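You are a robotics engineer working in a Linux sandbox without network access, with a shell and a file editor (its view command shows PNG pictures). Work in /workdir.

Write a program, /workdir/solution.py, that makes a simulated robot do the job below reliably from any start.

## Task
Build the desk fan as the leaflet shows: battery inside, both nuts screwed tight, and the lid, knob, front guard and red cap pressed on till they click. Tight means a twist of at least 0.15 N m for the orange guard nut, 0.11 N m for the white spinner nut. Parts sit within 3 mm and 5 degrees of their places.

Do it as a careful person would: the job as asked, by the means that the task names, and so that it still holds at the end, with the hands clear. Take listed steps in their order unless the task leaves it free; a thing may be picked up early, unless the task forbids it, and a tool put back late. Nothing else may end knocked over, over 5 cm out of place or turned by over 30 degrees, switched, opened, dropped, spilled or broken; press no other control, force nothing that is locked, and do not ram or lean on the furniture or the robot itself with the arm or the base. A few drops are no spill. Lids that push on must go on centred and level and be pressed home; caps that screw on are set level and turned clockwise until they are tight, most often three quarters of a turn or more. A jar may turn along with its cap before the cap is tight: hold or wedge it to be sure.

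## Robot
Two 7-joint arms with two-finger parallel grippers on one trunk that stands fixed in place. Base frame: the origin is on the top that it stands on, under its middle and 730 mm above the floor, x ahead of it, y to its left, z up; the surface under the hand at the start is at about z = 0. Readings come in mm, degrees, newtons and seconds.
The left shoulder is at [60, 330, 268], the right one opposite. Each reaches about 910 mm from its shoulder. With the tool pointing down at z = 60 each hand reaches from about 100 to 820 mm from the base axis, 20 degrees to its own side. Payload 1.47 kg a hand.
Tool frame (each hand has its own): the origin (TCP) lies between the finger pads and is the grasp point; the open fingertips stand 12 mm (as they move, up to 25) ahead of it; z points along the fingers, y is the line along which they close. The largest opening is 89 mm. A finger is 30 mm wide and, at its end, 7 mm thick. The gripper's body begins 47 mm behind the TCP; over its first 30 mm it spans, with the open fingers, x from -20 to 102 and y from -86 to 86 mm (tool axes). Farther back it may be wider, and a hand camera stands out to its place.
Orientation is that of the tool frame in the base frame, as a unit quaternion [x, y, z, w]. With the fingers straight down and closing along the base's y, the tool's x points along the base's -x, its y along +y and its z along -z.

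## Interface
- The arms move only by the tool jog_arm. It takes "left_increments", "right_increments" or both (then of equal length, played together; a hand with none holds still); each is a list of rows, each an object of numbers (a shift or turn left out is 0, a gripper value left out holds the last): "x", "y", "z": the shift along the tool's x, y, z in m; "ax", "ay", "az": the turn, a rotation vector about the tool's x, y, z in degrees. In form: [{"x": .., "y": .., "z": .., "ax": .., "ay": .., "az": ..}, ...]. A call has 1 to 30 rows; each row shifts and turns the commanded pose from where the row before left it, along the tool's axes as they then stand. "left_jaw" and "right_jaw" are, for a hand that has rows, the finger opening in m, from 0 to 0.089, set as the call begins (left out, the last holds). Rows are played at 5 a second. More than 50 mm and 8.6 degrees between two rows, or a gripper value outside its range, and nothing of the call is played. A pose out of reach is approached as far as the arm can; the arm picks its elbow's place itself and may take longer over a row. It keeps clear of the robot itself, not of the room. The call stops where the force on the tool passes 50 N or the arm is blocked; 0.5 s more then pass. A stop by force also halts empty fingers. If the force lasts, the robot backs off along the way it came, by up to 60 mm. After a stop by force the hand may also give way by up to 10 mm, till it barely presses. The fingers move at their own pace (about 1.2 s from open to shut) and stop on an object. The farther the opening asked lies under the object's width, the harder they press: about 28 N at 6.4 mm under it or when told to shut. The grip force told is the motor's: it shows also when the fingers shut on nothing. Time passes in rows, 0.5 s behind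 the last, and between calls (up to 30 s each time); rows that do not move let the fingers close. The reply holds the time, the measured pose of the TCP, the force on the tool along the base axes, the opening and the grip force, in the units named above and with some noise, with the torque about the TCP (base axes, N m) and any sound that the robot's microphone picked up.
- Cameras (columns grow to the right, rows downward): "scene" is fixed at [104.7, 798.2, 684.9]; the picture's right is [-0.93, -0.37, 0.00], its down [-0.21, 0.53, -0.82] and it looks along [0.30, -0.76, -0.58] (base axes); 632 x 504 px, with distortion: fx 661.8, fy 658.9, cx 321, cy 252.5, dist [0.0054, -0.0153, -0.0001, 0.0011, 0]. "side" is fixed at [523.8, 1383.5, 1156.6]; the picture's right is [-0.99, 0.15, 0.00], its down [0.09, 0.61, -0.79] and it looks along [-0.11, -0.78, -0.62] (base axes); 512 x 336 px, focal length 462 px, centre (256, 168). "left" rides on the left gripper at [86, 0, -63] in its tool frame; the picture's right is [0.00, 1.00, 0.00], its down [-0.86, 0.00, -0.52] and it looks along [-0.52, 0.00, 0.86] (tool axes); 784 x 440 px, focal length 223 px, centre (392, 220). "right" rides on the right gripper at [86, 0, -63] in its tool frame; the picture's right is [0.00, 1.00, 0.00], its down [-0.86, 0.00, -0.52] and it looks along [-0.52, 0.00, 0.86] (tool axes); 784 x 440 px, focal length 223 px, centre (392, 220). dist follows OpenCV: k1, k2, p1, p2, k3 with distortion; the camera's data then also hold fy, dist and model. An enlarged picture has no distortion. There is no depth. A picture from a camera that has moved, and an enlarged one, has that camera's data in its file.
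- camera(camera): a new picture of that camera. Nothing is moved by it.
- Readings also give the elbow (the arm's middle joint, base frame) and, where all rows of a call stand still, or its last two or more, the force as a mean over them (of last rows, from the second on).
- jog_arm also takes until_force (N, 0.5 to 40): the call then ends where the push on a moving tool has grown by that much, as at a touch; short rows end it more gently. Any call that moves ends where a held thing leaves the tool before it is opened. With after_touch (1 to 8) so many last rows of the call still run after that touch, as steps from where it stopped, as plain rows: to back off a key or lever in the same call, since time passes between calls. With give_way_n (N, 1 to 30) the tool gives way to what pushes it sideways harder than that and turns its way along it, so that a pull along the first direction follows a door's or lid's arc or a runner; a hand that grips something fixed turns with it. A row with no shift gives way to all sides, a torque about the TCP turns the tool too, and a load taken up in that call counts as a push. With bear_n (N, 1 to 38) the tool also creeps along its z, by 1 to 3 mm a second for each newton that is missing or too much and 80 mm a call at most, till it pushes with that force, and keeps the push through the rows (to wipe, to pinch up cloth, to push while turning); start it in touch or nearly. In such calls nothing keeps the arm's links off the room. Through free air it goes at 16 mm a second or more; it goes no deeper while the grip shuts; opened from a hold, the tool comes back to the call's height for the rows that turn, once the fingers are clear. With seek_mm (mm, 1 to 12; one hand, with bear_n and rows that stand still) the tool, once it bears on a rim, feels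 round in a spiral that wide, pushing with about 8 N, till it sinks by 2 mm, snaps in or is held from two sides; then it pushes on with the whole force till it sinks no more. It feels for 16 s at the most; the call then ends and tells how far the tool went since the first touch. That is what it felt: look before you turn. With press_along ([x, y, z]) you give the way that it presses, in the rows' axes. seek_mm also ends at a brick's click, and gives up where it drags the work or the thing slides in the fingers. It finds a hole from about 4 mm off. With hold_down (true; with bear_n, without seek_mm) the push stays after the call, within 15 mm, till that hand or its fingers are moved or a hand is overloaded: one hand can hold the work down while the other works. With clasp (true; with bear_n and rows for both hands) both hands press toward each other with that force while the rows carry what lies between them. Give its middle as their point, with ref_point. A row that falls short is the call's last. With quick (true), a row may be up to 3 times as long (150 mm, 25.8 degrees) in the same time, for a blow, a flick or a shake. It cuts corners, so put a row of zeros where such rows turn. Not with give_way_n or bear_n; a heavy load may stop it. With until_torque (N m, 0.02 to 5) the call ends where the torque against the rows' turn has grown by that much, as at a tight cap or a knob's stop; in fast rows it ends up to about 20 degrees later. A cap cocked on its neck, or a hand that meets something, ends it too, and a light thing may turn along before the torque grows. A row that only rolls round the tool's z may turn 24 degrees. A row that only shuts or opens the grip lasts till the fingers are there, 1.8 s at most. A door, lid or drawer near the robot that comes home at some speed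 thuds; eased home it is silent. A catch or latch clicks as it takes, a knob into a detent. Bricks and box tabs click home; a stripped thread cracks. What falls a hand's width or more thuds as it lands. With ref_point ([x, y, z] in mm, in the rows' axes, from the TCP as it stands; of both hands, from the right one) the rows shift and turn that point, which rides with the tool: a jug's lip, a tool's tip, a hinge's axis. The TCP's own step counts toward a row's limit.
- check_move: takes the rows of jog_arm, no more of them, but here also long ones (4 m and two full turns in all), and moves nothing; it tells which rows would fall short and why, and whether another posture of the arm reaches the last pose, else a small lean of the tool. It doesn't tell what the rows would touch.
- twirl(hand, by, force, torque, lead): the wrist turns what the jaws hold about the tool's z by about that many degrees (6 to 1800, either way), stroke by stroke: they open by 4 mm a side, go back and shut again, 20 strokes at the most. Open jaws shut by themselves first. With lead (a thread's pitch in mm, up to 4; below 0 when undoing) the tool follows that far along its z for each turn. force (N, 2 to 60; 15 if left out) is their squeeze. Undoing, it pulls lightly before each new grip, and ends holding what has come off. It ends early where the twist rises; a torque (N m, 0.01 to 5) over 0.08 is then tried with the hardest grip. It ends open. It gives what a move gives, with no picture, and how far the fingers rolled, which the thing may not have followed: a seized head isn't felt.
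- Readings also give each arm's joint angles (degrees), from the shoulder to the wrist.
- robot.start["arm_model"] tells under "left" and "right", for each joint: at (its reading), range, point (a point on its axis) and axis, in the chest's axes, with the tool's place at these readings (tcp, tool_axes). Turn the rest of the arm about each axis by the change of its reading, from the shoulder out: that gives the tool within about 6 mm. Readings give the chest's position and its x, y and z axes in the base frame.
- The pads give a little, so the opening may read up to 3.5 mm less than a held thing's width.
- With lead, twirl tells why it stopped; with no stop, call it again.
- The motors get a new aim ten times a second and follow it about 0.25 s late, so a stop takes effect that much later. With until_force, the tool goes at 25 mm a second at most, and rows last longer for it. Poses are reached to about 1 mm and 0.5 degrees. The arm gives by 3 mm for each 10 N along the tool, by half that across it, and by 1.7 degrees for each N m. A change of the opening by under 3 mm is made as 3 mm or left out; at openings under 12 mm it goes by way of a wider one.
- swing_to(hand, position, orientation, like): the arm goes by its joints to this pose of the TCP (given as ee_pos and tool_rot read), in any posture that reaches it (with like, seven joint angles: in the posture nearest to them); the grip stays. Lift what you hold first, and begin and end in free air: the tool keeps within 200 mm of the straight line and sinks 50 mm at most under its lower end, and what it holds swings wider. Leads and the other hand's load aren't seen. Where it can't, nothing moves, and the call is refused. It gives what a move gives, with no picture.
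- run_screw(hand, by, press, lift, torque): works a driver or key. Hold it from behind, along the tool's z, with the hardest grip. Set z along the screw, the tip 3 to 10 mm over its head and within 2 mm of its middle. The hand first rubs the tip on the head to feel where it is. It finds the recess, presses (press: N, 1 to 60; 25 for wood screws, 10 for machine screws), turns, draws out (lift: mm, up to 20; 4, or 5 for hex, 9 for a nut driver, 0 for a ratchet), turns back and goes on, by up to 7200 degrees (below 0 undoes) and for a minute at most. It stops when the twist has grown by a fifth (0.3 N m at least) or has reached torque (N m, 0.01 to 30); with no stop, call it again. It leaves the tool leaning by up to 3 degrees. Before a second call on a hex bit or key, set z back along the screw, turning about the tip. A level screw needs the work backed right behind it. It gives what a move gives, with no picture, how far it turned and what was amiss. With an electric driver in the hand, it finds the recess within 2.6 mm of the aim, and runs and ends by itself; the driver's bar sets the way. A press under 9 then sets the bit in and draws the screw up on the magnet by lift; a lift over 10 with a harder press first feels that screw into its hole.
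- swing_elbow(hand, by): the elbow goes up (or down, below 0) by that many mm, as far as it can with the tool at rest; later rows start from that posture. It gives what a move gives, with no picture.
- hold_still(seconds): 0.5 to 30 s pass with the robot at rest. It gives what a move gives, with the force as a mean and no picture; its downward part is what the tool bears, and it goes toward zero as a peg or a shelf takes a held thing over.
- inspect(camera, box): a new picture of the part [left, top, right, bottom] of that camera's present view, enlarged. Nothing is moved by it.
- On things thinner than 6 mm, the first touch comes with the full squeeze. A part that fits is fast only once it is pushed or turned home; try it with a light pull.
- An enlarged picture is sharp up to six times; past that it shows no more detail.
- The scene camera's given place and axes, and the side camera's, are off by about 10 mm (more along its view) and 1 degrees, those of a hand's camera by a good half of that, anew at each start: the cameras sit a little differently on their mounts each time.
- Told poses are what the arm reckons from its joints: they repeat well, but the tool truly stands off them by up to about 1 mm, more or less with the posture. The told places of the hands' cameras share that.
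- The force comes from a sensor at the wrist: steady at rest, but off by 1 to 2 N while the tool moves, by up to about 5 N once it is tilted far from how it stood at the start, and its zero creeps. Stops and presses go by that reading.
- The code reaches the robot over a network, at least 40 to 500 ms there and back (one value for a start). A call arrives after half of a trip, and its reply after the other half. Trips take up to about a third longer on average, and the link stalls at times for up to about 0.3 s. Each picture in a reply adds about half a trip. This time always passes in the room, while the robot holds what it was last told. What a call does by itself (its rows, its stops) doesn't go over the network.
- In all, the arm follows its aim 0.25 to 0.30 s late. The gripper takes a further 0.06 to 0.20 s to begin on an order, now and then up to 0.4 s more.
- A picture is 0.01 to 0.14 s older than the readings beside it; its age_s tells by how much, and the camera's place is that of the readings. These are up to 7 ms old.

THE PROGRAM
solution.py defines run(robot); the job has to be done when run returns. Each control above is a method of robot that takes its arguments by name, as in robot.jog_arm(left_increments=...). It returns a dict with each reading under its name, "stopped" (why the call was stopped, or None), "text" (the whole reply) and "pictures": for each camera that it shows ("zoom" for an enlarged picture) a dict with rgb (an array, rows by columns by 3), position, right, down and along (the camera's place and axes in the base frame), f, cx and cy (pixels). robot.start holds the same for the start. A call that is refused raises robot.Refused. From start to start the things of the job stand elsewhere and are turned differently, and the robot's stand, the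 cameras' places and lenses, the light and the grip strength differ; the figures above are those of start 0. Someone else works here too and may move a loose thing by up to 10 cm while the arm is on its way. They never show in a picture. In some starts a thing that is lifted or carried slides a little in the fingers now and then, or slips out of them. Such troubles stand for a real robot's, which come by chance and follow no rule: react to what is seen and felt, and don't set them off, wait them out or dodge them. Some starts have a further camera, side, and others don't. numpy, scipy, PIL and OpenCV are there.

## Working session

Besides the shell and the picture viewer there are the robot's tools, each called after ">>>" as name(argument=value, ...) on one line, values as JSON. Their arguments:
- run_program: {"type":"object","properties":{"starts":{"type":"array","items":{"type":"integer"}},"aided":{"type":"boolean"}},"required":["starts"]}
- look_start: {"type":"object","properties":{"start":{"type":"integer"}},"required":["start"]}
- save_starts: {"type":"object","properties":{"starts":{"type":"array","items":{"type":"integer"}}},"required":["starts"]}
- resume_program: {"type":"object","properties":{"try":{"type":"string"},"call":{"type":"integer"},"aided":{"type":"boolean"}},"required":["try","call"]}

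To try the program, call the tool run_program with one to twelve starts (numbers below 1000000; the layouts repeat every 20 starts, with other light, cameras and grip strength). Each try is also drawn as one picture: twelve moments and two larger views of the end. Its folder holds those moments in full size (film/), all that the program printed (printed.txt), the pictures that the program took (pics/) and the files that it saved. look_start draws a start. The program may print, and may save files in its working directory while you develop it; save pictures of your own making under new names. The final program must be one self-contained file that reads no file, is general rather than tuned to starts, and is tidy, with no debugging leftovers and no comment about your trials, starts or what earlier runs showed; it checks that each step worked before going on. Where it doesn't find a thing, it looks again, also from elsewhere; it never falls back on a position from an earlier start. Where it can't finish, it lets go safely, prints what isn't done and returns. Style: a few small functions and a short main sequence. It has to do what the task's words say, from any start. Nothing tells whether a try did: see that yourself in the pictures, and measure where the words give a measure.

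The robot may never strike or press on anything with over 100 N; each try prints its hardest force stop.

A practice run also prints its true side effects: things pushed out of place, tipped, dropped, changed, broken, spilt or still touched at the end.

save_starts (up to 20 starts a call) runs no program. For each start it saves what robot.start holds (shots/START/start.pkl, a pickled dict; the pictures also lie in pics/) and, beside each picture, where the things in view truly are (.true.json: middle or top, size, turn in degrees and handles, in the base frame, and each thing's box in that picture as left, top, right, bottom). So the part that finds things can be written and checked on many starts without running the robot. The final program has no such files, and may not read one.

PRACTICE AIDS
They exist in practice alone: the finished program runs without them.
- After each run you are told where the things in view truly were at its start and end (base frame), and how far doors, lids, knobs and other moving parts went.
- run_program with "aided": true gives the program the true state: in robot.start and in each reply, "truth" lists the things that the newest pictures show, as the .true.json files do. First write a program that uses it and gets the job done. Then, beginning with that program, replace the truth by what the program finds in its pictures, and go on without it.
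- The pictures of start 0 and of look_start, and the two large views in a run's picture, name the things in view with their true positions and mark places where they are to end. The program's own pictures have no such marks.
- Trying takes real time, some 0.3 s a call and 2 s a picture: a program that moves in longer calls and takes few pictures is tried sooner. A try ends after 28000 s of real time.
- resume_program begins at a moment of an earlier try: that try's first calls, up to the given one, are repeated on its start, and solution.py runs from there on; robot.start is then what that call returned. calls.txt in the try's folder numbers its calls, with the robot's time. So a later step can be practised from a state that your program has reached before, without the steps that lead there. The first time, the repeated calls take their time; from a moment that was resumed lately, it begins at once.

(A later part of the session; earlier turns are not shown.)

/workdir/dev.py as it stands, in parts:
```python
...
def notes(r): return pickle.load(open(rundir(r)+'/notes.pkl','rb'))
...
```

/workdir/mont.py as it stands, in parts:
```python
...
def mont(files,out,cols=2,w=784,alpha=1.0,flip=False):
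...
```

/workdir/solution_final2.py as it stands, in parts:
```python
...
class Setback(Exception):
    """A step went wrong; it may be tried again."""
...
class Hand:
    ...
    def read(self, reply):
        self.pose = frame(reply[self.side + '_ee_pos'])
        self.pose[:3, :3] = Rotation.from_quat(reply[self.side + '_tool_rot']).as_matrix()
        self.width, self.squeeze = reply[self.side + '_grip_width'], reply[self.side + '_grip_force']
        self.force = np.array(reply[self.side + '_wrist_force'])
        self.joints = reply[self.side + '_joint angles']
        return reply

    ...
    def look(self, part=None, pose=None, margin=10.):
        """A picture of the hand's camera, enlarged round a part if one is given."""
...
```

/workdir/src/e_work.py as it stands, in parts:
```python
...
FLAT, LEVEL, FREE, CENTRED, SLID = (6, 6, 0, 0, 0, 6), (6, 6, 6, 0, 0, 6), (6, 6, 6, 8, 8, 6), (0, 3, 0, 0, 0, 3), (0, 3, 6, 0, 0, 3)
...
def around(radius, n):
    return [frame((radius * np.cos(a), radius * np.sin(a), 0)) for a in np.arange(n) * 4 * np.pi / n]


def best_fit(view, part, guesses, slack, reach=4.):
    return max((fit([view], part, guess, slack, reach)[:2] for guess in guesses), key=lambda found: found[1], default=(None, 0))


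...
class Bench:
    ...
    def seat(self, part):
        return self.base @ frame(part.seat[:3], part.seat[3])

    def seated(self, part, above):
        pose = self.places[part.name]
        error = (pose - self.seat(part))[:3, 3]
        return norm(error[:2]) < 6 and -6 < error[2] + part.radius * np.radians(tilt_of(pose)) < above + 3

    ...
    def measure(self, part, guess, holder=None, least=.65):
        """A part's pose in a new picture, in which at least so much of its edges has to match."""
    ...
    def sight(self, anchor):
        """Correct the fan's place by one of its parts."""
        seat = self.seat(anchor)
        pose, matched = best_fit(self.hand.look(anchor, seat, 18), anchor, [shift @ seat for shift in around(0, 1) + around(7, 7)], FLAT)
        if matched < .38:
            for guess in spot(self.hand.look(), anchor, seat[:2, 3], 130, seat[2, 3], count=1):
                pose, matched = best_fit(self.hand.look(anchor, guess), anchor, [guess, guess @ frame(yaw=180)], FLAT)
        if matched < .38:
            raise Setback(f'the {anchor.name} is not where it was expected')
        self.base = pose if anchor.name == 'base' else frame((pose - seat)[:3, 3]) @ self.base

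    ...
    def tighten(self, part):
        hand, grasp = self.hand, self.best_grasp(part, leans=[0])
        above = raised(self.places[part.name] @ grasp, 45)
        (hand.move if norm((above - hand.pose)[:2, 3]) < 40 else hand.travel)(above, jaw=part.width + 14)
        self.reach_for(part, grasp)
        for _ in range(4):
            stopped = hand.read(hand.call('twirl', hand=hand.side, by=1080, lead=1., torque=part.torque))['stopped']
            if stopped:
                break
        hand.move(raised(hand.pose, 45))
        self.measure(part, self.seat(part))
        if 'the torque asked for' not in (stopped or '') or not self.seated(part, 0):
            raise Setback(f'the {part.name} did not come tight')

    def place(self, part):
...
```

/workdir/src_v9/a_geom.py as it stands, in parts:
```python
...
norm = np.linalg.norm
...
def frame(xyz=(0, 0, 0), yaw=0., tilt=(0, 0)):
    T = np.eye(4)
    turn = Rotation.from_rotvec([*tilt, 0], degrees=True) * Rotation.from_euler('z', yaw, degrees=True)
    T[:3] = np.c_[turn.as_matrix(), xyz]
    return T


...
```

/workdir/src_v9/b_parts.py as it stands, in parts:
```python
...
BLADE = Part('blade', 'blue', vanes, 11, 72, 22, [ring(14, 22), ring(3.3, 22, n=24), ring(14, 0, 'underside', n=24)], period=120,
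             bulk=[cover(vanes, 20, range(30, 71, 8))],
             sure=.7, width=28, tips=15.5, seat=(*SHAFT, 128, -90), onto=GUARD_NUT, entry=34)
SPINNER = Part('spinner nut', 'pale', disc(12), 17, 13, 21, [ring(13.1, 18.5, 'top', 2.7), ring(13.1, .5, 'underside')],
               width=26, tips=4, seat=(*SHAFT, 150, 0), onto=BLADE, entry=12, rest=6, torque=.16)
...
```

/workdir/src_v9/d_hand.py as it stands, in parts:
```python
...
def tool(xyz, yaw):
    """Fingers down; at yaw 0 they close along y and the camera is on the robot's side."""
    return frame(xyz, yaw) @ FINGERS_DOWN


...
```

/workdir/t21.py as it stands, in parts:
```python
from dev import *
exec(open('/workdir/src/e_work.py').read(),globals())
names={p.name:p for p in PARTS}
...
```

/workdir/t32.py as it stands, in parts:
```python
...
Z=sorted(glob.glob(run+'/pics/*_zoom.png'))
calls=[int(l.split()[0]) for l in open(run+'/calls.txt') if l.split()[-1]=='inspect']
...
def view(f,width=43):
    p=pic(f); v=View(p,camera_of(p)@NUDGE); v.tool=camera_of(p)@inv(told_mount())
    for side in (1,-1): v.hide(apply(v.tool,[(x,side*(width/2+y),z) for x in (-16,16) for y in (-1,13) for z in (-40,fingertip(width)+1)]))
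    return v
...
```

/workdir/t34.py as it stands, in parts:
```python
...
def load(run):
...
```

```bash
cd /workdir && sed -n 300,335p runs/042_start111/calls.txt | tr '\n' ';'; cat > t35.py <<'E'
from t32 import *
for c in calls:
    if 300<c<336:
        v=view(Z[calls.index(c)],40)
        for part,z in ((SPINNER,154),(BLADE,132)):
            pose,q=best_fit(v,part,[s@frame((400,-101,z),y) for s in around(0,1)+around(4,7) for y in ([0] if part is SPINNER else [0,40,80])],LEVEL)
            if q>.6: print(c,part.name,pose[:3,3],round(q,2),'tool',v.tool[:3,3])
E
python3 t35.py
```

```text
300 860.6 s jog_arm;301 861.1 s inspect;302 863.8 s jog_arm;303 865.8 s jog_arm;304 867.8 s jog_arm;305 869.9 s jog_arm;306 871.9 s jog_arm;307 873.6 s jog_arm;308 874.1 s inspect;309 876.5 s jog_arm;310 878.5 s jog_arm;311 880.5 s jog_arm;312 882.5 s jog_arm;313 884.5 s jog_arm;314 886.5 s jog_arm;315 888.6 s jog_arm;316 889.0 s inspect;317 892.5 s jog_arm;318 894.5 s jog_arm;319 896.6 s jog_arm;320 897.0 s inspect;321 900.2 s jog_arm;322 900.6 s inspect;323 903.8 s jog_arm;324 905.8 s jog_arm;325 907.8 s jog_arm;326 909.8 s jog_arm;327 911.8 s jog_arm;328 915.4 s jog_arm;329 915.9 s inspect;330 981.9 s twirl;331 1044.5 s twirl;332 1070.1 s twirl;333 1072.1 s jog_arm;334 1072.6 s inspect;335 1075.5 s jog_arm;[3, 5, 7, 10, 13, 15, 18, 23, 25, 27, 30, 33, 35, 38, 42, 43] True [ 332.1 -100.4    4. ]
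301 spinner nut [405.5 -92.9 163.3] 0.62 tool [401.2 -97.2 208.2]
301 blade [ 399.1 -100.2  131.7] 0.93 tool [401.2 -97.2 208.2]
316 spinner nut [400.1 -99.8 159.7] 0.97 tool [403.  -97.  189.8]
320 spinner nut [400.3 -99.6 160.1] 1.0 tool [408.1 -93.6 234.2]
322 spinner nut [400.1 -99.7 159.8] 1.0 tool [399.4 -99.3 233.7]
329 spinner nut [ 400.3 -100.   159.7] 1.0 tool [401.  -98.8 189.1]
334 spinner nut [ 402.  -103.   154.1] 1.0 tool [ 402.6 -103.4  227.6]
```

```bash
cd /workdir && cat > t36.py <<'E'
import pickle,glob,numpy as np
n=0
for f in sorted(glob.glob('runs/0[234]*/notes.pkl')):
    try: notes=pickle.load(open(f,'rb'))
    except Exception as e: continue
    n+=1
    for x in notes:
        if x['kind']=='sight':
            d=np.linalg.norm((x['pose']-x['guess'])[:2,3])
            if d>4 or x['q']<.42: print(f.split('/')[1],x['call'],x['part'],x.get('shut'),round(d,1),round(x['q'],2))
print(n)
E
python3 t36.py
```

```text
Traceback (most recent call last):
  File "/workdir/t36.py", line 8, in <module>
    if x['kind']=='sight':
       ~^^^^^^^^
KeyError: 'kind'
```

```bash
cd /workdir && sed -i "s/x\['kind'\]==/x.get('kind')==/" t36.py && python3 t36.py
```

```text
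032_start30 445 guard nut False 4.0 0.97
033_start54 612 rear guard False 4.1 0.85
033_start55 305 base True 0.9 0.39
035_start60 332 rear guard False 1.1 0.38
037_start88 305 guard nut False 4.6 0.94
111
```

```bash
cd /workdir && python3 - <<'E'
p='src/e_work.py'; s=open(p).read()
old="""        pose, matched = best_fit(self.hand.look(anchor, seat, 18), anchor, [shift @ seat for shift in around(0, 1) + around(7, 7)], FLAT)
"""
new="""        guesses = [shift @ seat for shift in around(0, 1) + around(3.5, 7) + around(7, 13)]
        pose, matched = best_fit(self.hand.look(anchor, seat, 18), anchor, guesses, FLAT)
"""
assert old in s; s=s.replace(old,new)
old="""        self.measure(part, self.seat(part))
        if 'the torque asked for' not in (stopped or '') or not self.seated(part, 0):
            raise Setback(f'the {part.name} did not come tight')
"""
new="""        shift = (self.measure(part, self.seat(part)) - self.seat(part))[:2, 3]
        if 'the torque asked for' not in (stopped or '') or not self.seated(part, 0):
            raise Setback(f'the {part.name} did not come tight')
        self.base = frame((*shift, 0)) @ self.base  # the twisting may have nudged the fan
"""
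assert old in s; s=s.replace(old,new)
open(p,'w').write(s)
E
./build.sh e_work.py nodebug && wc -l solution.py && diff solution.py solution_final2.py; python3 -c "import ast;ast.parse(open('solution.py').read())"; cp -r src src_v10; cp solution.py solution_final3.py
cat > t37.py <<'E'
import pickle,glob,numpy as np
# how well does the nut measured after tightening predict the next sighting?
out={}
for f in sorted(glob.glob('runs/03[57]*/notes.pkl')+glob.glob('runs/040*/notes.pkl')):
    notes=pickle.load(open(f,'rb'))
    for i,x in enumerate(notes):
        if x['kind']=='sight' and notes[i-1]['kind']=='held' and notes[i-1]['part'] in ('blade','front guard'):
            nut='guard nut' if notes[i-1]['part']=='blade' else 'spinner nut'
            last=[n for n in notes[:i] if n['part']==nut and n['kind']=='fit'][-1]
            out.setdefault(nut,[]).append((np.linalg.norm((x['pose']-x['guess'])[:2,3]),np.linalg.norm((x['pose']-last['pose'])[:2,3])))
for k,r in out.items():
    r=np.array(r); print(k,len(r),'old mean/max',r[:,0].mean().round(2),r[:,0].max().round(2),'new',r[:,1].mean().round(2),r[:,1].max().round(2))
E
python3 t37.py
```

```text
969 ../solution.py
969 solution.py
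727,728c727
<         guesses = [shift @ seat for shift in around(0, 1) + around(3.5, 7) + around(7, 13)]
<         pose, matched = best_fit(self.hand.look(anchor, seat, 18), anchor, guesses, FLAT)
---
>         pose, matched = best_fit(self.hand.look(anchor, seat, 18), anchor, [shift @ seat for shift in around(0, 1) + around(7, 7)], FLAT)
902c901
<         shift = (self.measure(part, self.seat(part)) - self.seat(part))[:2, 3]
---
>         self.measure(part, self.seat(part))
905d903
<         self.base = frame((*shift, 0)) @ self.base  # the twisting may have nudged the fan
guard nut 36 old mean/max 1.23 4.57 new 0.71 1.64
spinner nut 36 old mean/max 0.74 1.42 new 0.67 1.12
```

>>> run_program(starts=[110,112,114,115,116,117,118,119,120,121,122,131])

```text
start 110: the program ran to its end; ended at 1192 s after 462 calls; force stops 0; side effects: none; picture: runs/043_start110/film.png
truly, at the start (base frame, mm): desk fan base middle [284.0, 0.0, 85.0], turned -90.0 degrees; green battery pack middle [389.0, 135.0, 14.0], turned 0.0 degrees; white rear guard middle [368.0, 282.0, 24.0], turned -90.0 degrees; blue fan blade middle [240.0, 161.0, 15.0], turned -120.0 degrees; grey battery lid middle [224.0, -152.0, 14.0], turned -90.0 degrees; yellow speed knob middle [214.0, -240.0, 13.0], turned -90.0 degrees; orange guard nut middle [324.0, -135.0, 11.0], turned -90.0 degrees; white spinner nut middle [399.0, -135.0, 15.0], turned -90.0 degrees; blue rimmed front guard middle [366.0, -282.0, 33.0], turned -90.0 degrees; red centre cap middle [214.0, -310.0, 13.0], turned -90.0 degrees; black parts tray middle [314.0, 0.0, 4.0], turned -90.0 degrees; fan leaflet middle [580.0, 322.0, 133.0], turned -90.0 degrees
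truly, at the end (base frame, mm): desk fan base middle [284.0, 1.0, 85.0], turned -90.0 degrees; green battery pack middle [223.0, 24.0, 23.0], turned -91.0 degrees; white rear guard middle [351.0, 0.0, 129.0], turned -123.0 degrees; blue fan blade middle [341.0, 5.0, 143.0], turned 161.0 degrees; grey battery lid middle [223.0, 24.0, 43.0], turned -90.0 degrees; yellow speed knob middle [222.0, -50.0, 47.0], turned -48.0 degrees; orange guard nut middle [352.0, 0.0, 119.0], turned 80.0 degrees; white spinner nut middle [352.0, 0.0, 164.0], turned 19.0 degrees; blue rimmed front guard middle [351.0, 0.0, 171.0], turned -61.0 degrees; red centre cap middle [351.0, 0.0, 201.0], turned -59.0 degrees; fan leaflet middle [580.0, 322.0, 133.0], turned -90.0 degrees

start 112: the program ran to its end; ended at 1198 s after 408 calls; force stops 0; side effects: none; picture: runs/043_start112/film.png
truly, at the start (base frame, mm): desk fan base middle [284.0, 0.0, 85.0], turned -90.0 degrees; green battery pack middle [389.0, 135.0, 14.0], turned 0.0 degrees; white rear guard middle [368.0, 282.0, 24.0], turned -90.0 degrees; blue fan blade middle [240.0, 161.0, 15.0], turned -120.0 degrees; grey battery lid middle [224.0, -152.0, 14.0], turned -90.0 degrees; yellow speed knob middle [214.0, -240.0, 13.0], turned -90.0 degrees; orange guard nut middle [324.0, -135.0, 11.0], turned -90.0 degrees; white spinner nut middle [399.0, -135.0, 15.0], turned -90.0 degrees; blue rimmed front guard middle [366.0, -282.0, 33.0], turned -90.0 degrees; red centre cap middle [214.0, -310.0, 13.0], turned -90.0 degrees; black parts tray middle [314.0, 0.0, 4.0], turned -90.0 degrees; fan leaflet middle [581.0, 310.0, 133.0], turned -90.0 degrees
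truly, at the end (base frame, mm): desk fan base middle [285.0, 1.0, 85.0], turned -90.0 degrees; green battery pack middle [223.0, 22.0, 23.0], turned -91.0 degrees; white rear guard middle [352.0, 0.0, 129.0], turned -121.0 degrees; blue fan blade middle [343.0, 6.0, 143.0], turned 150.0 degrees; grey battery lid middle [223.0, 23.0, 43.0], turned -90.0 degrees; yellow speed knob middle [223.0, -51.0, 47.0], turned -46.0 degrees; orange guard nut middle [352.0, 0.0, 119.0], turned 37.0 degrees; white spinner nut middle [352.0, 0.0, 164.0], turned 53.0 degrees; blue rimmed front guard middle [352.0, 0.0, 171.0], turned -60.0 degrees; red centre cap middle [352.0, 0.0, 201.0], turned -61.0 degrees; fan leaflet middle [581.0, 310.0, 133.0], turned -90.0 degrees

start 114: the program ran to its end; ended at 1096 s after 407 calls; force stops 0; side effects: none; picture: runs/043_start114/film.png
truly, at the start (base frame, mm): desk fan base middle [284.0, 0.0, 85.0], turned -90.0 degrees; green battery pack middle [389.0, 135.0, 14.0], turned 0.0 degrees; white rear guard middle [368.0, 282.0, 24.0], turned -90.0 degrees; blue fan blade middle [240.0, 161.0, 15.0], turned -120.0 degrees; grey battery lid middle [224.0, -152.0, 14.0], turned -90.0 degrees; yellow speed knob middle [214.0, -240.0, 13.0], turned -90.0 degrees; orange guard nut middle [324.0, -135.0, 11.0], turned -90.0 degrees; white spinner nut middle [399.0, -135.0, 15.0], turned -90.0 degrees; blue rimmed front guard middle [366.0, -282.0, 33.0], turned -90.0 degrees; red centre cap middle [214.0, -310.0, 13.0], turned -90.0 degrees; black parts tray middle [314.0, 0.0, 4.0], turned -90.0 degrees; fan leaflet middle [581.0, 310.0, 133.0], turned -90.0 degrees
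truly, at the end (base frame, mm): desk fan base middle [284.0, 0.0, 85.0], turned -90.0 degrees; green battery pack middle [223.0, 23.0, 23.0], turned -90.0 degrees; white rear guard middle [351.0, 0.0, 129.0], turned -122.0 degrees; blue fan blade middle [342.0, 7.0, 143.0], turned 147.0 degrees; grey battery lid middle [223.0, 23.0, 43.0], turned -90.0 degrees; yellow speed knob middle [222.0, -51.0, 47.0], turned -49.0 degrees; orange guard nut middle [352.0, 0.0, 119.0], turned 82.0 degrees; white spinner nut middle [352.0, 0.0, 164.0], turned 17.0 degrees; blue rimmed front guard middle [351.0, 0.0, 171.0], turned -60.0 degrees; red centre cap middle [351.0, 0.0, 201.0], turned -60.0 degrees; fan leaflet middle [581.0, 310.0, 133.0], turned -90.0 degrees

start 115: the program ran to its end; ended at 510 s after 316 calls; force stops 0; side effects: none; picture: runs/043_start115/film.png
truly, at the start (base frame, mm): desk fan base middle [284.0, 0.0, 85.0], turned -90.0 degrees; green battery pack middle [389.0, 135.0, 14.0], turned 0.0 degrees; white rear guard middle [368.0, 282.0, 24.0], turned -90.0 degrees; blue fan blade middle [240.0, 161.0, 15.0], turned -120.0 degrees; grey battery lid middle [224.0, -152.0, 14.0], turned -90.0 degrees; yellow speed knob middle [214.0, -240.0, 13.0], turned -90.0 degrees; orange guard nut middle [324.0, -135.0, 11.0], turned -90.0 degrees; white spinner nut middle [399.0, -135.0, 15.0], turned -90.0 degrees; blue rimmed front guard middle [366.0, -282.0, 33.0], turned -90.0 degrees; red centre cap middle [214.0, -310.0, 13.0], turned -90.0 degrees; black parts tray middle [314.0, 0.0, 4.0], turned -90.0 degrees; fan leaflet middle [581.0, 310.0, 133.0], turned -90.0 degrees
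truly, at the end (base frame, mm): desk fan base middle [284.0, 0.0, 85.0], turned -90.0 degrees; green battery pack middle [228.0, 22.0, 30.0], turned -90.0 degrees; white rear guard middle [368.0, 282.0, 24.0], turned -90.0 degrees; blue fan blade middle [240.0, 161.0, 15.0], turned -120.0 degrees; grey battery lid middle [224.0, -152.0, 14.0], turned -90.0 degrees; yellow speed knob middle [214.0, -240.0, 13.0], turned -90.0 degrees; orange guard nut middle [324.0, -135.0, 11.0], turned -90.0 degrees; white spinner nut middle [399.0, -135.0, 15.0], turned -90.0 degrees; blue rimmed front guard middle [366.0, -282.0, 33.0], turned -90.0 degrees; red centre cap middle [214.0, -310.0, 13.0], turned -90.0 degrees; fan leaflet middle [581.0, 310.0, 133.0], turned -90.0 degrees
Not done: battery, lid, knob, rear guard, guard nut, blade, spinner nut, front guard, red cap, because the battery could not be fitted.

start 116: the program ran to its end; ended at 1134 s after 413 calls; force stops 0; side effects: none; picture: runs/043_start116/film.png
truly, at the start (base frame, mm): desk fan base middle [284.0, 0.0, 85.0], turned -90.0 degrees; green battery pack middle [389.0, 135.0, 14.0], turned 0.0 degrees; white rear guard middle [368.0, 282.0, 24.0], turned -90.0 degrees; blue fan blade middle [240.0, 161.0, 15.0], turned -120.0 degrees; grey battery lid middle [224.0, -152.0, 14.0], turned -90.0 degrees; yellow speed knob middle [214.0, -240.0, 13.0], turned -90.0 degrees; orange guard nut middle [324.0, -135.0, 11.0], turned -90.0 degrees; white spinner nut middle [399.0, -135.0, 15.0], turned -90.0 degrees; blue rimmed front guard middle [366.0, -282.0, 33.0], turned -90.0 degrees; red centre cap middle [214.0, -310.0, 13.0], turned -90.0 degrees; black parts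 tray middle [314.0, 0.0, 4.0], turned -90.0 degrees; fan leaflet middle [581.0, 310.0, 133.0], turned -90.0 degrees
truly, at the end (base frame, mm): desk fan base middle [284.0, 1.0, 85.0], turned -90.0 degrees; green battery pack middle [223.0, 23.0, 23.0], turned -90.0 degrees; white rear guard middle [351.0, 0.0, 129.0], turned -121.0 degrees; blue fan blade middle [343.0, 7.0, 143.0], turned 147.0 degrees; grey battery lid middle [223.0, 23.0, 43.0], turned -90.0 degrees; yellow speed knob middle [222.0, -51.0, 47.0], turned -46.0 degrees; orange guard nut middle [351.0, 0.0, 119.0], turned 28.0 degrees; white spinner nut middle [351.0, 0.0, 164.0], turned 64.0 degrees; blue rimmed front guard middle [351.0, 0.0, 171.0], turned -60.0 degrees; red centre cap middle [351.0, 0.0, 201.0], turned -59.0 degrees; fan leaflet middle [581.0, 310.0, 133.0], turned -90.0 degrees

start 117: the program ran to its end; ended at 1191 s after 424 calls; force stops 0; side effects: none; picture: runs/043_start117/film.png
truly, at the start (base frame, mm): desk fan base middle [284.0, 0.0, 85.0], turned -90.0 degrees; green battery pack middle [389.0, 135.0, 14.0], turned 0.0 degrees; white rear guard middle [368.0, 282.0, 24.0], turned -90.0 degrees; blue fan blade middle [240.0, 161.0, 15.0], turned -120.0 degrees; grey battery lid middle [224.0, -152.0, 14.0], turned -90.0 degrees; yellow speed knob middle [214.0, -240.0, 13.0], turned -90.0 degrees; orange guard nut middle [324.0, -135.0, 11.0], turned -90.0 degrees; white spinner nut middle [399.0, -135.0, 15.0], turned -90.0 degrees; blue rimmed front guard middle [366.0, -282.0, 33.0], turned -90.0 degrees; red centre cap middle [214.0, -310.0, 13.0], turned -90.0 degrees; black parts tray middle [314.0, 0.0, 4.0],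 turned -90.0 degrees; fan leaflet middle [581.0, 310.0, 133.0], turned -90.0 degrees
truly, at the end (base frame, mm): desk fan base middle [284.0, 1.0, 85.0], turned -90.0 degrees; green battery pack middle [223.0, 23.0, 23.0], turned -90.0 degrees; white rear guard middle [351.0, 1.0, 129.0], turned -120.0 degrees; blue fan blade middle [343.0, 8.0, 143.0], turned 148.0 degrees; grey battery lid middle [223.0, 23.0, 43.0], turned -90.0 degrees; yellow speed knob middle [222.0, -51.0, 47.0], turned -45.0 degrees; orange guard nut middle [352.0, 1.0, 119.0], turned 28.0 degrees; white spinner nut middle [352.0, 1.0, 164.0], turned 58.0 degrees; blue rimmed front guard middle [351.0, 1.0, 171.0], turned -60.0 degrees; red centre cap middle [351.0, 1.0, 201.0], turned -60.0 degrees; fan leaflet middle [581.0, 310.0, 133.0], turned -90.0 degrees

start 118: the program ran to its end; ended at 1144 s after 435 calls; force stops 0; side effects: none; picture: runs/043_start118/film.png
truly, at the start (base frame, mm): desk fan base middle [284.0, 0.0, 85.0], turned -90.0 degrees; green battery pack middle [389.0, 135.0, 14.0], turned 0.0 degrees; white rear guard middle [368.0, 282.0, 24.0], turned -90.0 degrees; blue fan blade middle [240.0, 161.0, 15.0], turned -120.0 degrees; grey battery lid middle [224.0, -152.0, 14.0], turned -90.0 degrees; yellow speed knob middle [214.0, -240.0, 13.0], turned -90.0 degrees; orange guard nut middle [324.0, -135.0, 11.0], turned -90.0 degrees; white spinner nut middle [399.0, -135.0, 15.0], turned -90.0 degrees; blue rimmed front guard middle [366.0, -282.0, 33.0], turned -90.0 degrees; red centre cap middle [214.0, -310.0, 13.0], turned -90.0 degrees; fan leaflet middle [581.0, 310.0, 133.0], turned -90.0 degrees; black parts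 tray middle [314.0, 0.0, 4.0], turned -90.0 degrees
truly, at the end (base frame, mm): desk fan base middle [284.0, 1.0, 85.0], turned -90.0 degrees; green battery pack middle [223.0, 22.0, 23.0], turned -90.0 degrees; white rear guard middle [351.0, 0.0, 129.0], turned -121.0 degrees; blue fan blade middle [342.0, 6.0, 143.0], turned 152.0 degrees; grey battery lid middle [223.0, 23.0, 43.0], turned -90.0 degrees; yellow speed knob middle [223.0, -51.0, 47.0], turned -56.0 degrees; orange guard nut middle [352.0, 0.0, 119.0], turned 29.0 degrees; white spinner nut middle [352.0, 0.0, 164.0], turned 55.0 degrees; blue rimmed front guard middle [351.0, 0.0, 171.0], turned -61.0 degrees; red centre cap middle [351.0, 0.0, 201.0], turned -56.0 degrees; fan leaflet middle [581.0, 310.0, 133.0], turned -90.0 degrees

start 119: the program ran to its end; ended at 1142 s after 456 calls; force stops 0; side effects: none; picture: runs/043_start119/film.png
truly, at the start (base frame, mm): desk fan base middle [284.0, 0.0, 85.0], turned -90.0 degrees; green battery pack middle [389.0, 135.0, 14.0], turned 0.0 degrees; white rear guard middle [368.0, 282.0, 24.0], turned -90.0 degrees; blue fan blade middle [240.0, 161.0, 15.0], turned -120.0 degrees; grey battery lid middle [224.0, -152.0, 14.0], turned -90.0 degrees; yellow speed knob middle [214.0, -240.0, 13.0], turned -90.0 degrees; orange guard nut middle [324.0, -135.0, 11.0], turned -90.0 degrees; white spinner nut middle [399.0, -135.0, 15.0], turned -90.0 degrees; blue rimmed front guard middle [366.0, -282.0, 33.0], turned -90.0 degrees; red centre cap middle [214.0, -310.0, 13.0], turned -90.0 degrees; black parts tray middle [314.0, 0.0, 4.0], turned -90.0 degrees; fan leaflet middle [581.0, 310.0, 133.0],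 turned -90.0 degrees
truly, at the end (base frame, mm): desk fan base middle [284.0, 1.0, 85.0], turned -90.0 degrees; green battery pack middle [223.0, 23.0, 23.0], turned -90.0 degrees; white rear guard middle [351.0, 2.0, 129.0], turned -121.0 degrees; blue fan blade middle [343.0, 7.0, 143.0], turned 151.0 degrees; grey battery lid middle [223.0, 23.0, 43.0], turned -90.0 degrees; yellow speed knob middle [223.0, -51.0, 47.0], turned -45.0 degrees; orange guard nut middle [352.0, 1.0, 119.0], turned 81.0 degrees; white spinner nut middle [352.0, 1.0, 164.0], turned 19.0 degrees; blue rimmed front guard middle [351.0, 2.0, 171.0], turned -60.0 degrees; red centre cap middle [351.0, 2.0, 201.0], turned -60.0 degrees; fan leaflet middle [581.0, 310.0, 133.0], turned -90.0 degrees

start 120: the program ran to its end; ended at 1095 s after 434 calls; force stops 0; side effects: none; picture: runs/043_start120/film.png
truly, at the start (base frame, mm): desk fan base middle [334.0, -50.0, 85.0], turned -90.0 degrees; green battery pack middle [439.0, 85.0, 14.0], turned 0.0 degrees; white rear guard middle [418.0, 232.0, 24.0], turned -90.0 degrees; blue fan blade middle [290.0, 111.0, 15.0], turned -120.0 degrees; grey battery lid middle [274.0, -202.0, 14.0], turned -90.0 degrees; yellow speed knob middle [264.0, -290.0, 13.0], turned -90.0 degrees; orange guard nut middle [374.0, -185.0, 11.0], turned -90.0 degrees; white spinner nut middle [449.0, -185.0, 15.0], turned -90.0 degrees; blue rimmed front guard middle [416.0, -332.0, 33.0], turned -90.0 degrees; red centre cap middle [264.0, -360.0, 13.0], turned -90.0 degrees; black parts tray middle [364.0, -50.0, 4.0], turned -90.0 degrees; fan leaflet middle [632.0, 278.0, 133.0], turned -89.0 degrees
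truly, at the end (base frame, mm): desk fan base middle [334.0, -50.0, 85.0], turned -90.0 degrees; green battery pack middle [273.0, -28.0, 23.0], turned -90.0 degrees; white rear guard middle [402.0, -50.0, 129.0], turned -119.0 degrees; blue fan blade middle [393.0, -43.0, 143.0], turned 148.0 degrees; grey battery lid middle [273.0, -27.0, 43.0], turned -90.0 degrees; yellow speed knob middle [273.0, -101.0, 47.0], turned -56.0 degrees; orange guard nut middle [402.0, -50.0, 119.0], turned 38.0 degrees; white spinner nut middle [402.0, -50.0, 164.0], turned 43.0 degrees; blue rimmed front guard middle [402.0, -50.0, 171.0], turned -45.0 degrees; red centre cap middle [402.0, -50.0, 201.0], turned -62.0 degrees; fan leaflet middle [632.0, 278.0, 133.0], turned -89.0 degrees

start 121: the program ran to its end; ended at 1084 s after 424 calls; force stops 0; side effects: none; picture: runs/043_start121/film.png
truly, at the start (base frame, mm): desk fan base middle [331.0, -102.0, 85.0], turned -90.0 degrees; green battery pack middle [437.0, 33.0, 14.0], turned 0.0 degrees; white rear guard middle [415.0, 180.0, 24.0], turned -90.0 degrees; blue fan blade middle [287.0, 58.0, 15.0], turned -120.0 degrees; grey battery lid middle [272.0, -254.0, 14.0], turned -90.0 degrees; yellow speed knob middle [262.0, -342.0, 13.0], turned -90.0 degrees; orange guard nut middle [372.0, -237.0, 11.0], turned -90.0 degrees; white spinner nut middle [447.0, -237.0, 15.0], turned -90.0 degrees; blue rimmed front guard middle [414.0, -384.0, 33.0], turned -90.0 degrees; red centre cap middle [262.0, -412.0, 13.0], turned -90.0 degrees; black parts tray middle [362.0, -102.0, 4.0], turned -90.0 degrees
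truly, at the end (base frame, mm): desk fan base middle [335.0, -105.0, 85.0], turned -92.0 degrees; green battery pack middle [274.0, -81.0, 23.0], turned -92.0 degrees; white rear guard middle [402.0, -107.0, 129.0], turned -122.0 degrees; blue fan blade middle [412.0, -100.0, 143.0], turned 42.0 degrees; grey battery lid middle [274.0, -81.0, 43.0], turned -92.0 degrees; yellow speed knob middle [272.0, -155.0, 47.0], turned -3.0 degrees; orange guard nut middle [403.0, -107.0, 119.0], turned 0.0 degrees; white spinner nut middle [403.0, -107.0, 164.0], turned -32.0 degrees; blue rimmed front guard middle [402.0, -107.0, 171.0], turned -45.0 degrees; red centre cap middle [402.0, -107.0, 201.0], turned -61.0 degrees; fan leaflet middle [628.0, 214.0, 133.0], turned -89.0 degrees; black parts tray middle [362.0, -102.0, 4.0], turned -90.0 degrees

start 122: the program ran to its end; ended at 1258 s after 452 calls; force stops 0; side effects: none; picture: runs/043_start122/film.png
truly, at the start (base frame, mm): desk fan base middle [332.0, -52.0, 85.0], turned -90.0 degrees; green battery pack middle [437.0, 84.0, 14.0], turned 0.0 degrees; white rear guard middle [416.0, 231.0, 24.0], turned -90.0 degrees; blue fan blade middle [288.0, 109.0, 15.0], turned -120.0 degrees; grey battery lid middle [273.0, -204.0, 14.0], turned -90.0 degrees; yellow speed knob middle [263.0, -292.0, 13.0], turned -90.0 degrees; orange guard nut middle [373.0, -186.0, 11.0], turned -90.0 degrees; white spinner nut middle [448.0, -186.0, 15.0], turned -90.0 degrees; blue rimmed front guard middle [415.0, -333.0, 33.0], turned -90.0 degrees; red centre cap middle [263.0, -362.0, 13.0], turned -90.0 degrees; black parts tray middle [362.0, -51.0, 4.0], turned -90.0 degrees; fan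 leaflet middle [635.0, 275.0, 133.0], turned -89.0 degrees
truly, at the end (base frame, mm): desk fan base middle [333.0, -51.0, 85.0], turned -90.0 degrees; green battery pack middle [271.0, -30.0, 23.0], turned -90.0 degrees; white rear guard middle [401.0, -50.0, 129.0], turned -119.0 degrees; blue fan blade middle [409.0, -43.0, 143.0], turned 48.0 degrees; grey battery lid middle [271.0, -29.0, 43.0], turned -90.0 degrees; yellow speed knob middle [271.0, -103.0, 47.0], turned -59.0 degrees; orange guard nut middle [400.0, -51.0, 119.0], turned -8.0 degrees; white spinner nut middle [400.0, -51.0, 164.0], turned -31.0 degrees; blue rimmed front guard middle [401.0, -50.0, 171.0], turned -44.0 degrees; red centre cap middle [401.0, -50.0, 201.0], turned -44.0 degrees; fan leaflet middle [635.0, 275.0, 133.0], turned -89.0 degrees

start 131: the program ran to its end; ended at 1234 s after 454 calls; force stops 0; side effects: none; picture: runs/043_start131/film.png
truly, at the start (base frame, mm): desk fan base middle [334.0, -100.0, 85.0], turned -90.0 degrees; green battery pack middle [439.0, 35.0, 14.0], turned 0.0 degrees; white rear guard middle [418.0, 182.0, 24.0], turned -90.0 degrees; blue fan blade middle [290.0, 61.0, 15.0], turned -120.0 degrees; grey battery lid middle [274.0, -252.0, 14.0], turned -90.0 degrees; yellow speed knob middle [264.0, -340.0, 13.0], turned -90.0 degrees; orange guard nut middle [374.0, -235.0, 11.0], turned -90.0 degrees; white spinner nut middle [449.0, -235.0, 15.0], turned -90.0 degrees; blue rimmed front guard middle [416.0, -382.0, 33.0], turned -90.0 degrees; red centre cap middle [264.0, -410.0, 13.0], turned -90.0 degrees; black parts tray middle [364.0, -100.0, 4.0], turned -90.0 degrees; fan leaflet middle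 [631.0, 210.0, 133.0], turned -90.0 degrees
truly, at the end (base frame, mm): desk fan base middle [335.0, -99.0, 85.0], turned -90.0 degrees; green battery pack middle [274.0, -76.0, 23.0], turned -90.0 degrees; white rear guard middle [402.0, -99.0, 129.0], turned -121.0 degrees; blue fan blade middle [393.0, -93.0, 143.0], turned 150.0 degrees; grey battery lid middle [273.0, -77.0, 43.0], turned -90.0 degrees; yellow speed knob middle [273.0, -151.0, 47.0], turned 0.0 degrees; orange guard nut middle [402.0, -99.0, 119.0], turned -2.0 degrees; white spinner nut middle [402.0, -99.0, 164.0], turned -31.0 degrees; blue rimmed front guard middle [402.0, -99.0, 171.0], turned -45.0 degrees; red centre cap middle [402.0, -99.0, 201.0], turned -60.0 degrees; fan leaflet middle [631.0, 210.0, 133.0], turned -90.0 degrees; black parts tray middle [365.0, -99.0, 4.0], turned -90.0 degrees
```

View /workdir/runs/043_start115/film.png

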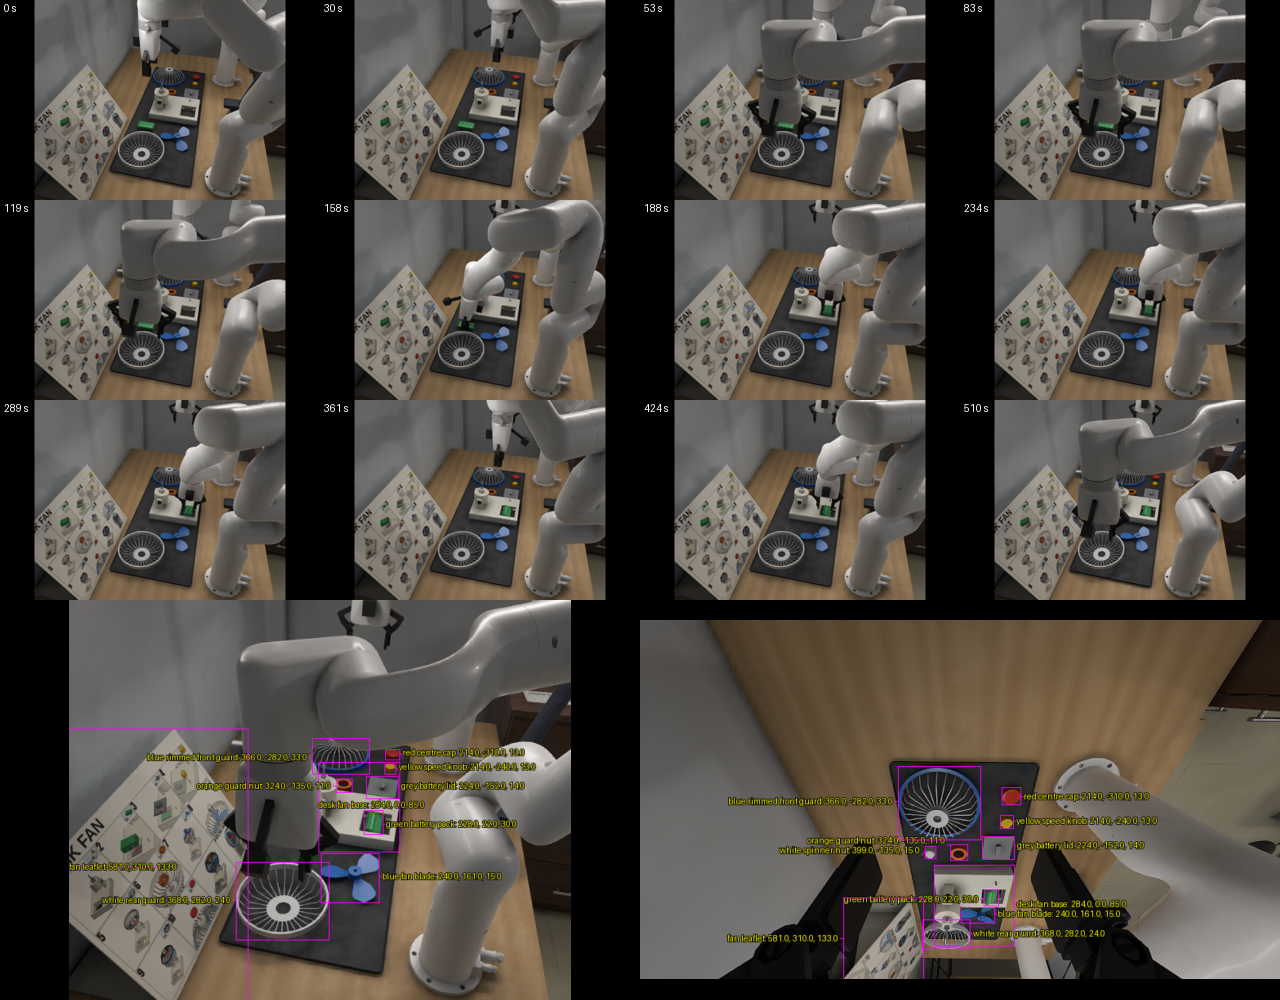

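```bash
cd /workdir && awk '{printf "%s:%s ", $1, substr($4,1,3)}' runs/043_start115/calls.txt | cut -c1-2400; echo; cat mont.py; ls runs/043_start115/pics | wc -l
```

```text
1:jog 2:jog 3:jog 4:ins 5:jog 6:ins 7:jog 8:ins 9:jog 10:jog 11:ins 12:jog 13:jog 14:ins 15:jog 16:ins 17:jog 18:jog 19:ins 20:jog 21:jog 22:jog 23:jog 24:ins 25:jog 26:ins 27:jog 28:ins 29:jog 30:jog 31:ins 32:jog 33:jog 34:ins 35:jog 36:ins 37:jog 38:jog 39:ins 40:jog 41:jog 42:jog 43:ins 44:ins 45:jog 46:ins 47:ins 48:jog 49:ins 50:ins 51:jog 52:ins 53:ins 54:jog 55:ins 56:ins 57:jog 58:ins 59:ins 60:jog 61:ins 62:ins 63:jog 64:ins 65:ins 66:jog 67:ins 68:ins 69:jog 70:jog 71:jog 72:jog 73:ins 74:jog 75:jog 76:ins 77:jog 78:jog 79:jog 80:ins 81:jog 82:jog 83:ins 84:ins 85:jog 86:ins 87:jog 88:jog 89:jog 90:jog 91:jog 92:jog 93:ins 94:jog 95:jog 96:jog 97:jog 98:jog 99:jog 100:jog 101:ins 102:jog 103:jog 104:jog 105:jog 106:ins 107:jog 108:jog 109:jog 110:ins 111:jog 112:jog 113:jog 114:ins 115:jog 116:jog 117:jog 118:ins 119:jog 120:jog 121:jog 122:ins 123:jog 124:jog 125:jog 126:ins 127:jog 128:jog 129:jog 130:jog 131:jog 132:ins 133:jog 134:jog 135:jog 136:jog 137:jog 138:jog 139:jog 140:ins 141:jog 142:jog 143:jog 144:ins 145:jog 146:jog 147:jog 148:ins 149:jog 150:jog 151:jog 152:ins 153:jog 154:jog 155:jog 156:jog 157:jog 158:jog 159:jog 160:ins 161:jog 162:jog 163:jog 164:jog 165:jog 166:jog 167:jog 168:ins 169:jog 170:jog 171:jog 172:ins 173:jog 174:swi 175:jog 176:jog 177:jog 178:jog 179:jog 180:jog 181:jog 182:ins 183:ins 184:ins 185:jog 186:jog 187:jog 188:ins 189:jog 190:jog 191:jog 192:jog 193:ins 194:jog 195:jog 196:jog 197:ins 198:jog 199:jog 200:ins 201:ins 202:jog 203:swi 204:jog 205:jog 206:jog 207:ins 208:jog 209:jog 210:ins 211:ins 212:ins 213:jog 214:ins 215:jog 216:ins 217:ins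 218:jog 219:jog 220:ins 221:jog 222:jog 223:jog 224:jog 225:jog 226:ins 227:swi 228:jog 229:jog 230:ins 231:jog 232:ins 233:jog 234:ins 235:jog 236:ins 237:ins 238:jog 239:jog 240:ins 241:jog 242:jog 243:swi 244:jog 245:jog 246:ins 247:jog 248:ins 249:jog 250:ins 251:jog 252:ins 253:jog 254:jog 255:jog 256:ins 257:jog 258:jog 259:jog 260:jog 261:jog 262:jog 263:ins 264:swi 265:jog 266:jog 267:ins 268:jog 269:ins 270:jog 271:ins 272:jog 273:ins 274:ins 275:jog 276:jog 277:ins 278:jog 279:jog 280:jog 281:swi 282:jog 283:jog 284:ins 285:jog 286:ins 287:jog 288:ins 289:jog 290:ins 291:ins 292:jog 293:jog 294:ins 295:jog 296:jog 297:swi 298:jog 299:jog 300:ins 301:jog 302:ins 303:jog 304:ins 305:jog 306:ins 307:ins 308:jog 309:jog 310:ins 311:jog 312:jog 313:jog 314:

import sys,cv2,numpy as np,glob,os
def mont(files,out,cols=2,w=784,alpha=1.0,flip=False):
    ims=[]
    for f in files:
        im=cv2.imread(f) if isinstance(f,str) else f
        if flip: im=im[::-1,::-1]
        h=int(w*440/784)
        s=min(w/im.shape[1],h/im.shape[0])
        im=cv2.resize(im,(int(im.shape[1]*s),int(im.shape[0]*s)),interpolation=cv2.INTER_AREA)
        c=np.zeros((h,w,3),np.uint8); c[:im.shape[0],:im.shape[1]]=cv2.convertScaleAbs(im,alpha=alpha)
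        if isinstance(f,str): cv2.putText(c,os.path.basename(f)[:-4],(5,18),0,0.6,(0,255,255),2)
        ims.append(c)
    while len(ims)%cols: ims.append(np.zeros_like(ims[0]))
    cv2.imwrite(out,np.vstack([np.hstack(ims[i:i+cols]) for i in range(0,len(ims),cols)]))
def zooms(run): return sorted(glob.glob(f'runs/{run}*/pics/*_zoom.png'))
210
```

```bash
cd /workdir && cat > mz.py <<'E'
import sys,glob,cv2
from mont import mont
run=sys.argv[1]; w=int(sys.argv[2]); cols=int(sys.argv[3]); want=list(map(int,sys.argv[4:]))
Z=sorted(glob.glob(run+'/pics/*_zoom.png'))
calls=[int(l.split()[0]) for l in open(run+'/calls.txt') if l.split()[-1]=='inspect']
ims=[]
for c in want:
    im=cv2.imread(Z[calls.index(c)]); im=cv2.convertScaleAbs(im,alpha=1.4); cv2.putText(im,str(c),(8,50),0,1.8,(0,255,255),4); ims.append(im)
mont(ims,'m.png',cols,w)
E
python3 mz.py runs/043_start115 400 4 76 80 83 84 86 93 101 106 110 132 152 172 182 188 197 200
```

```text
(no output)
```

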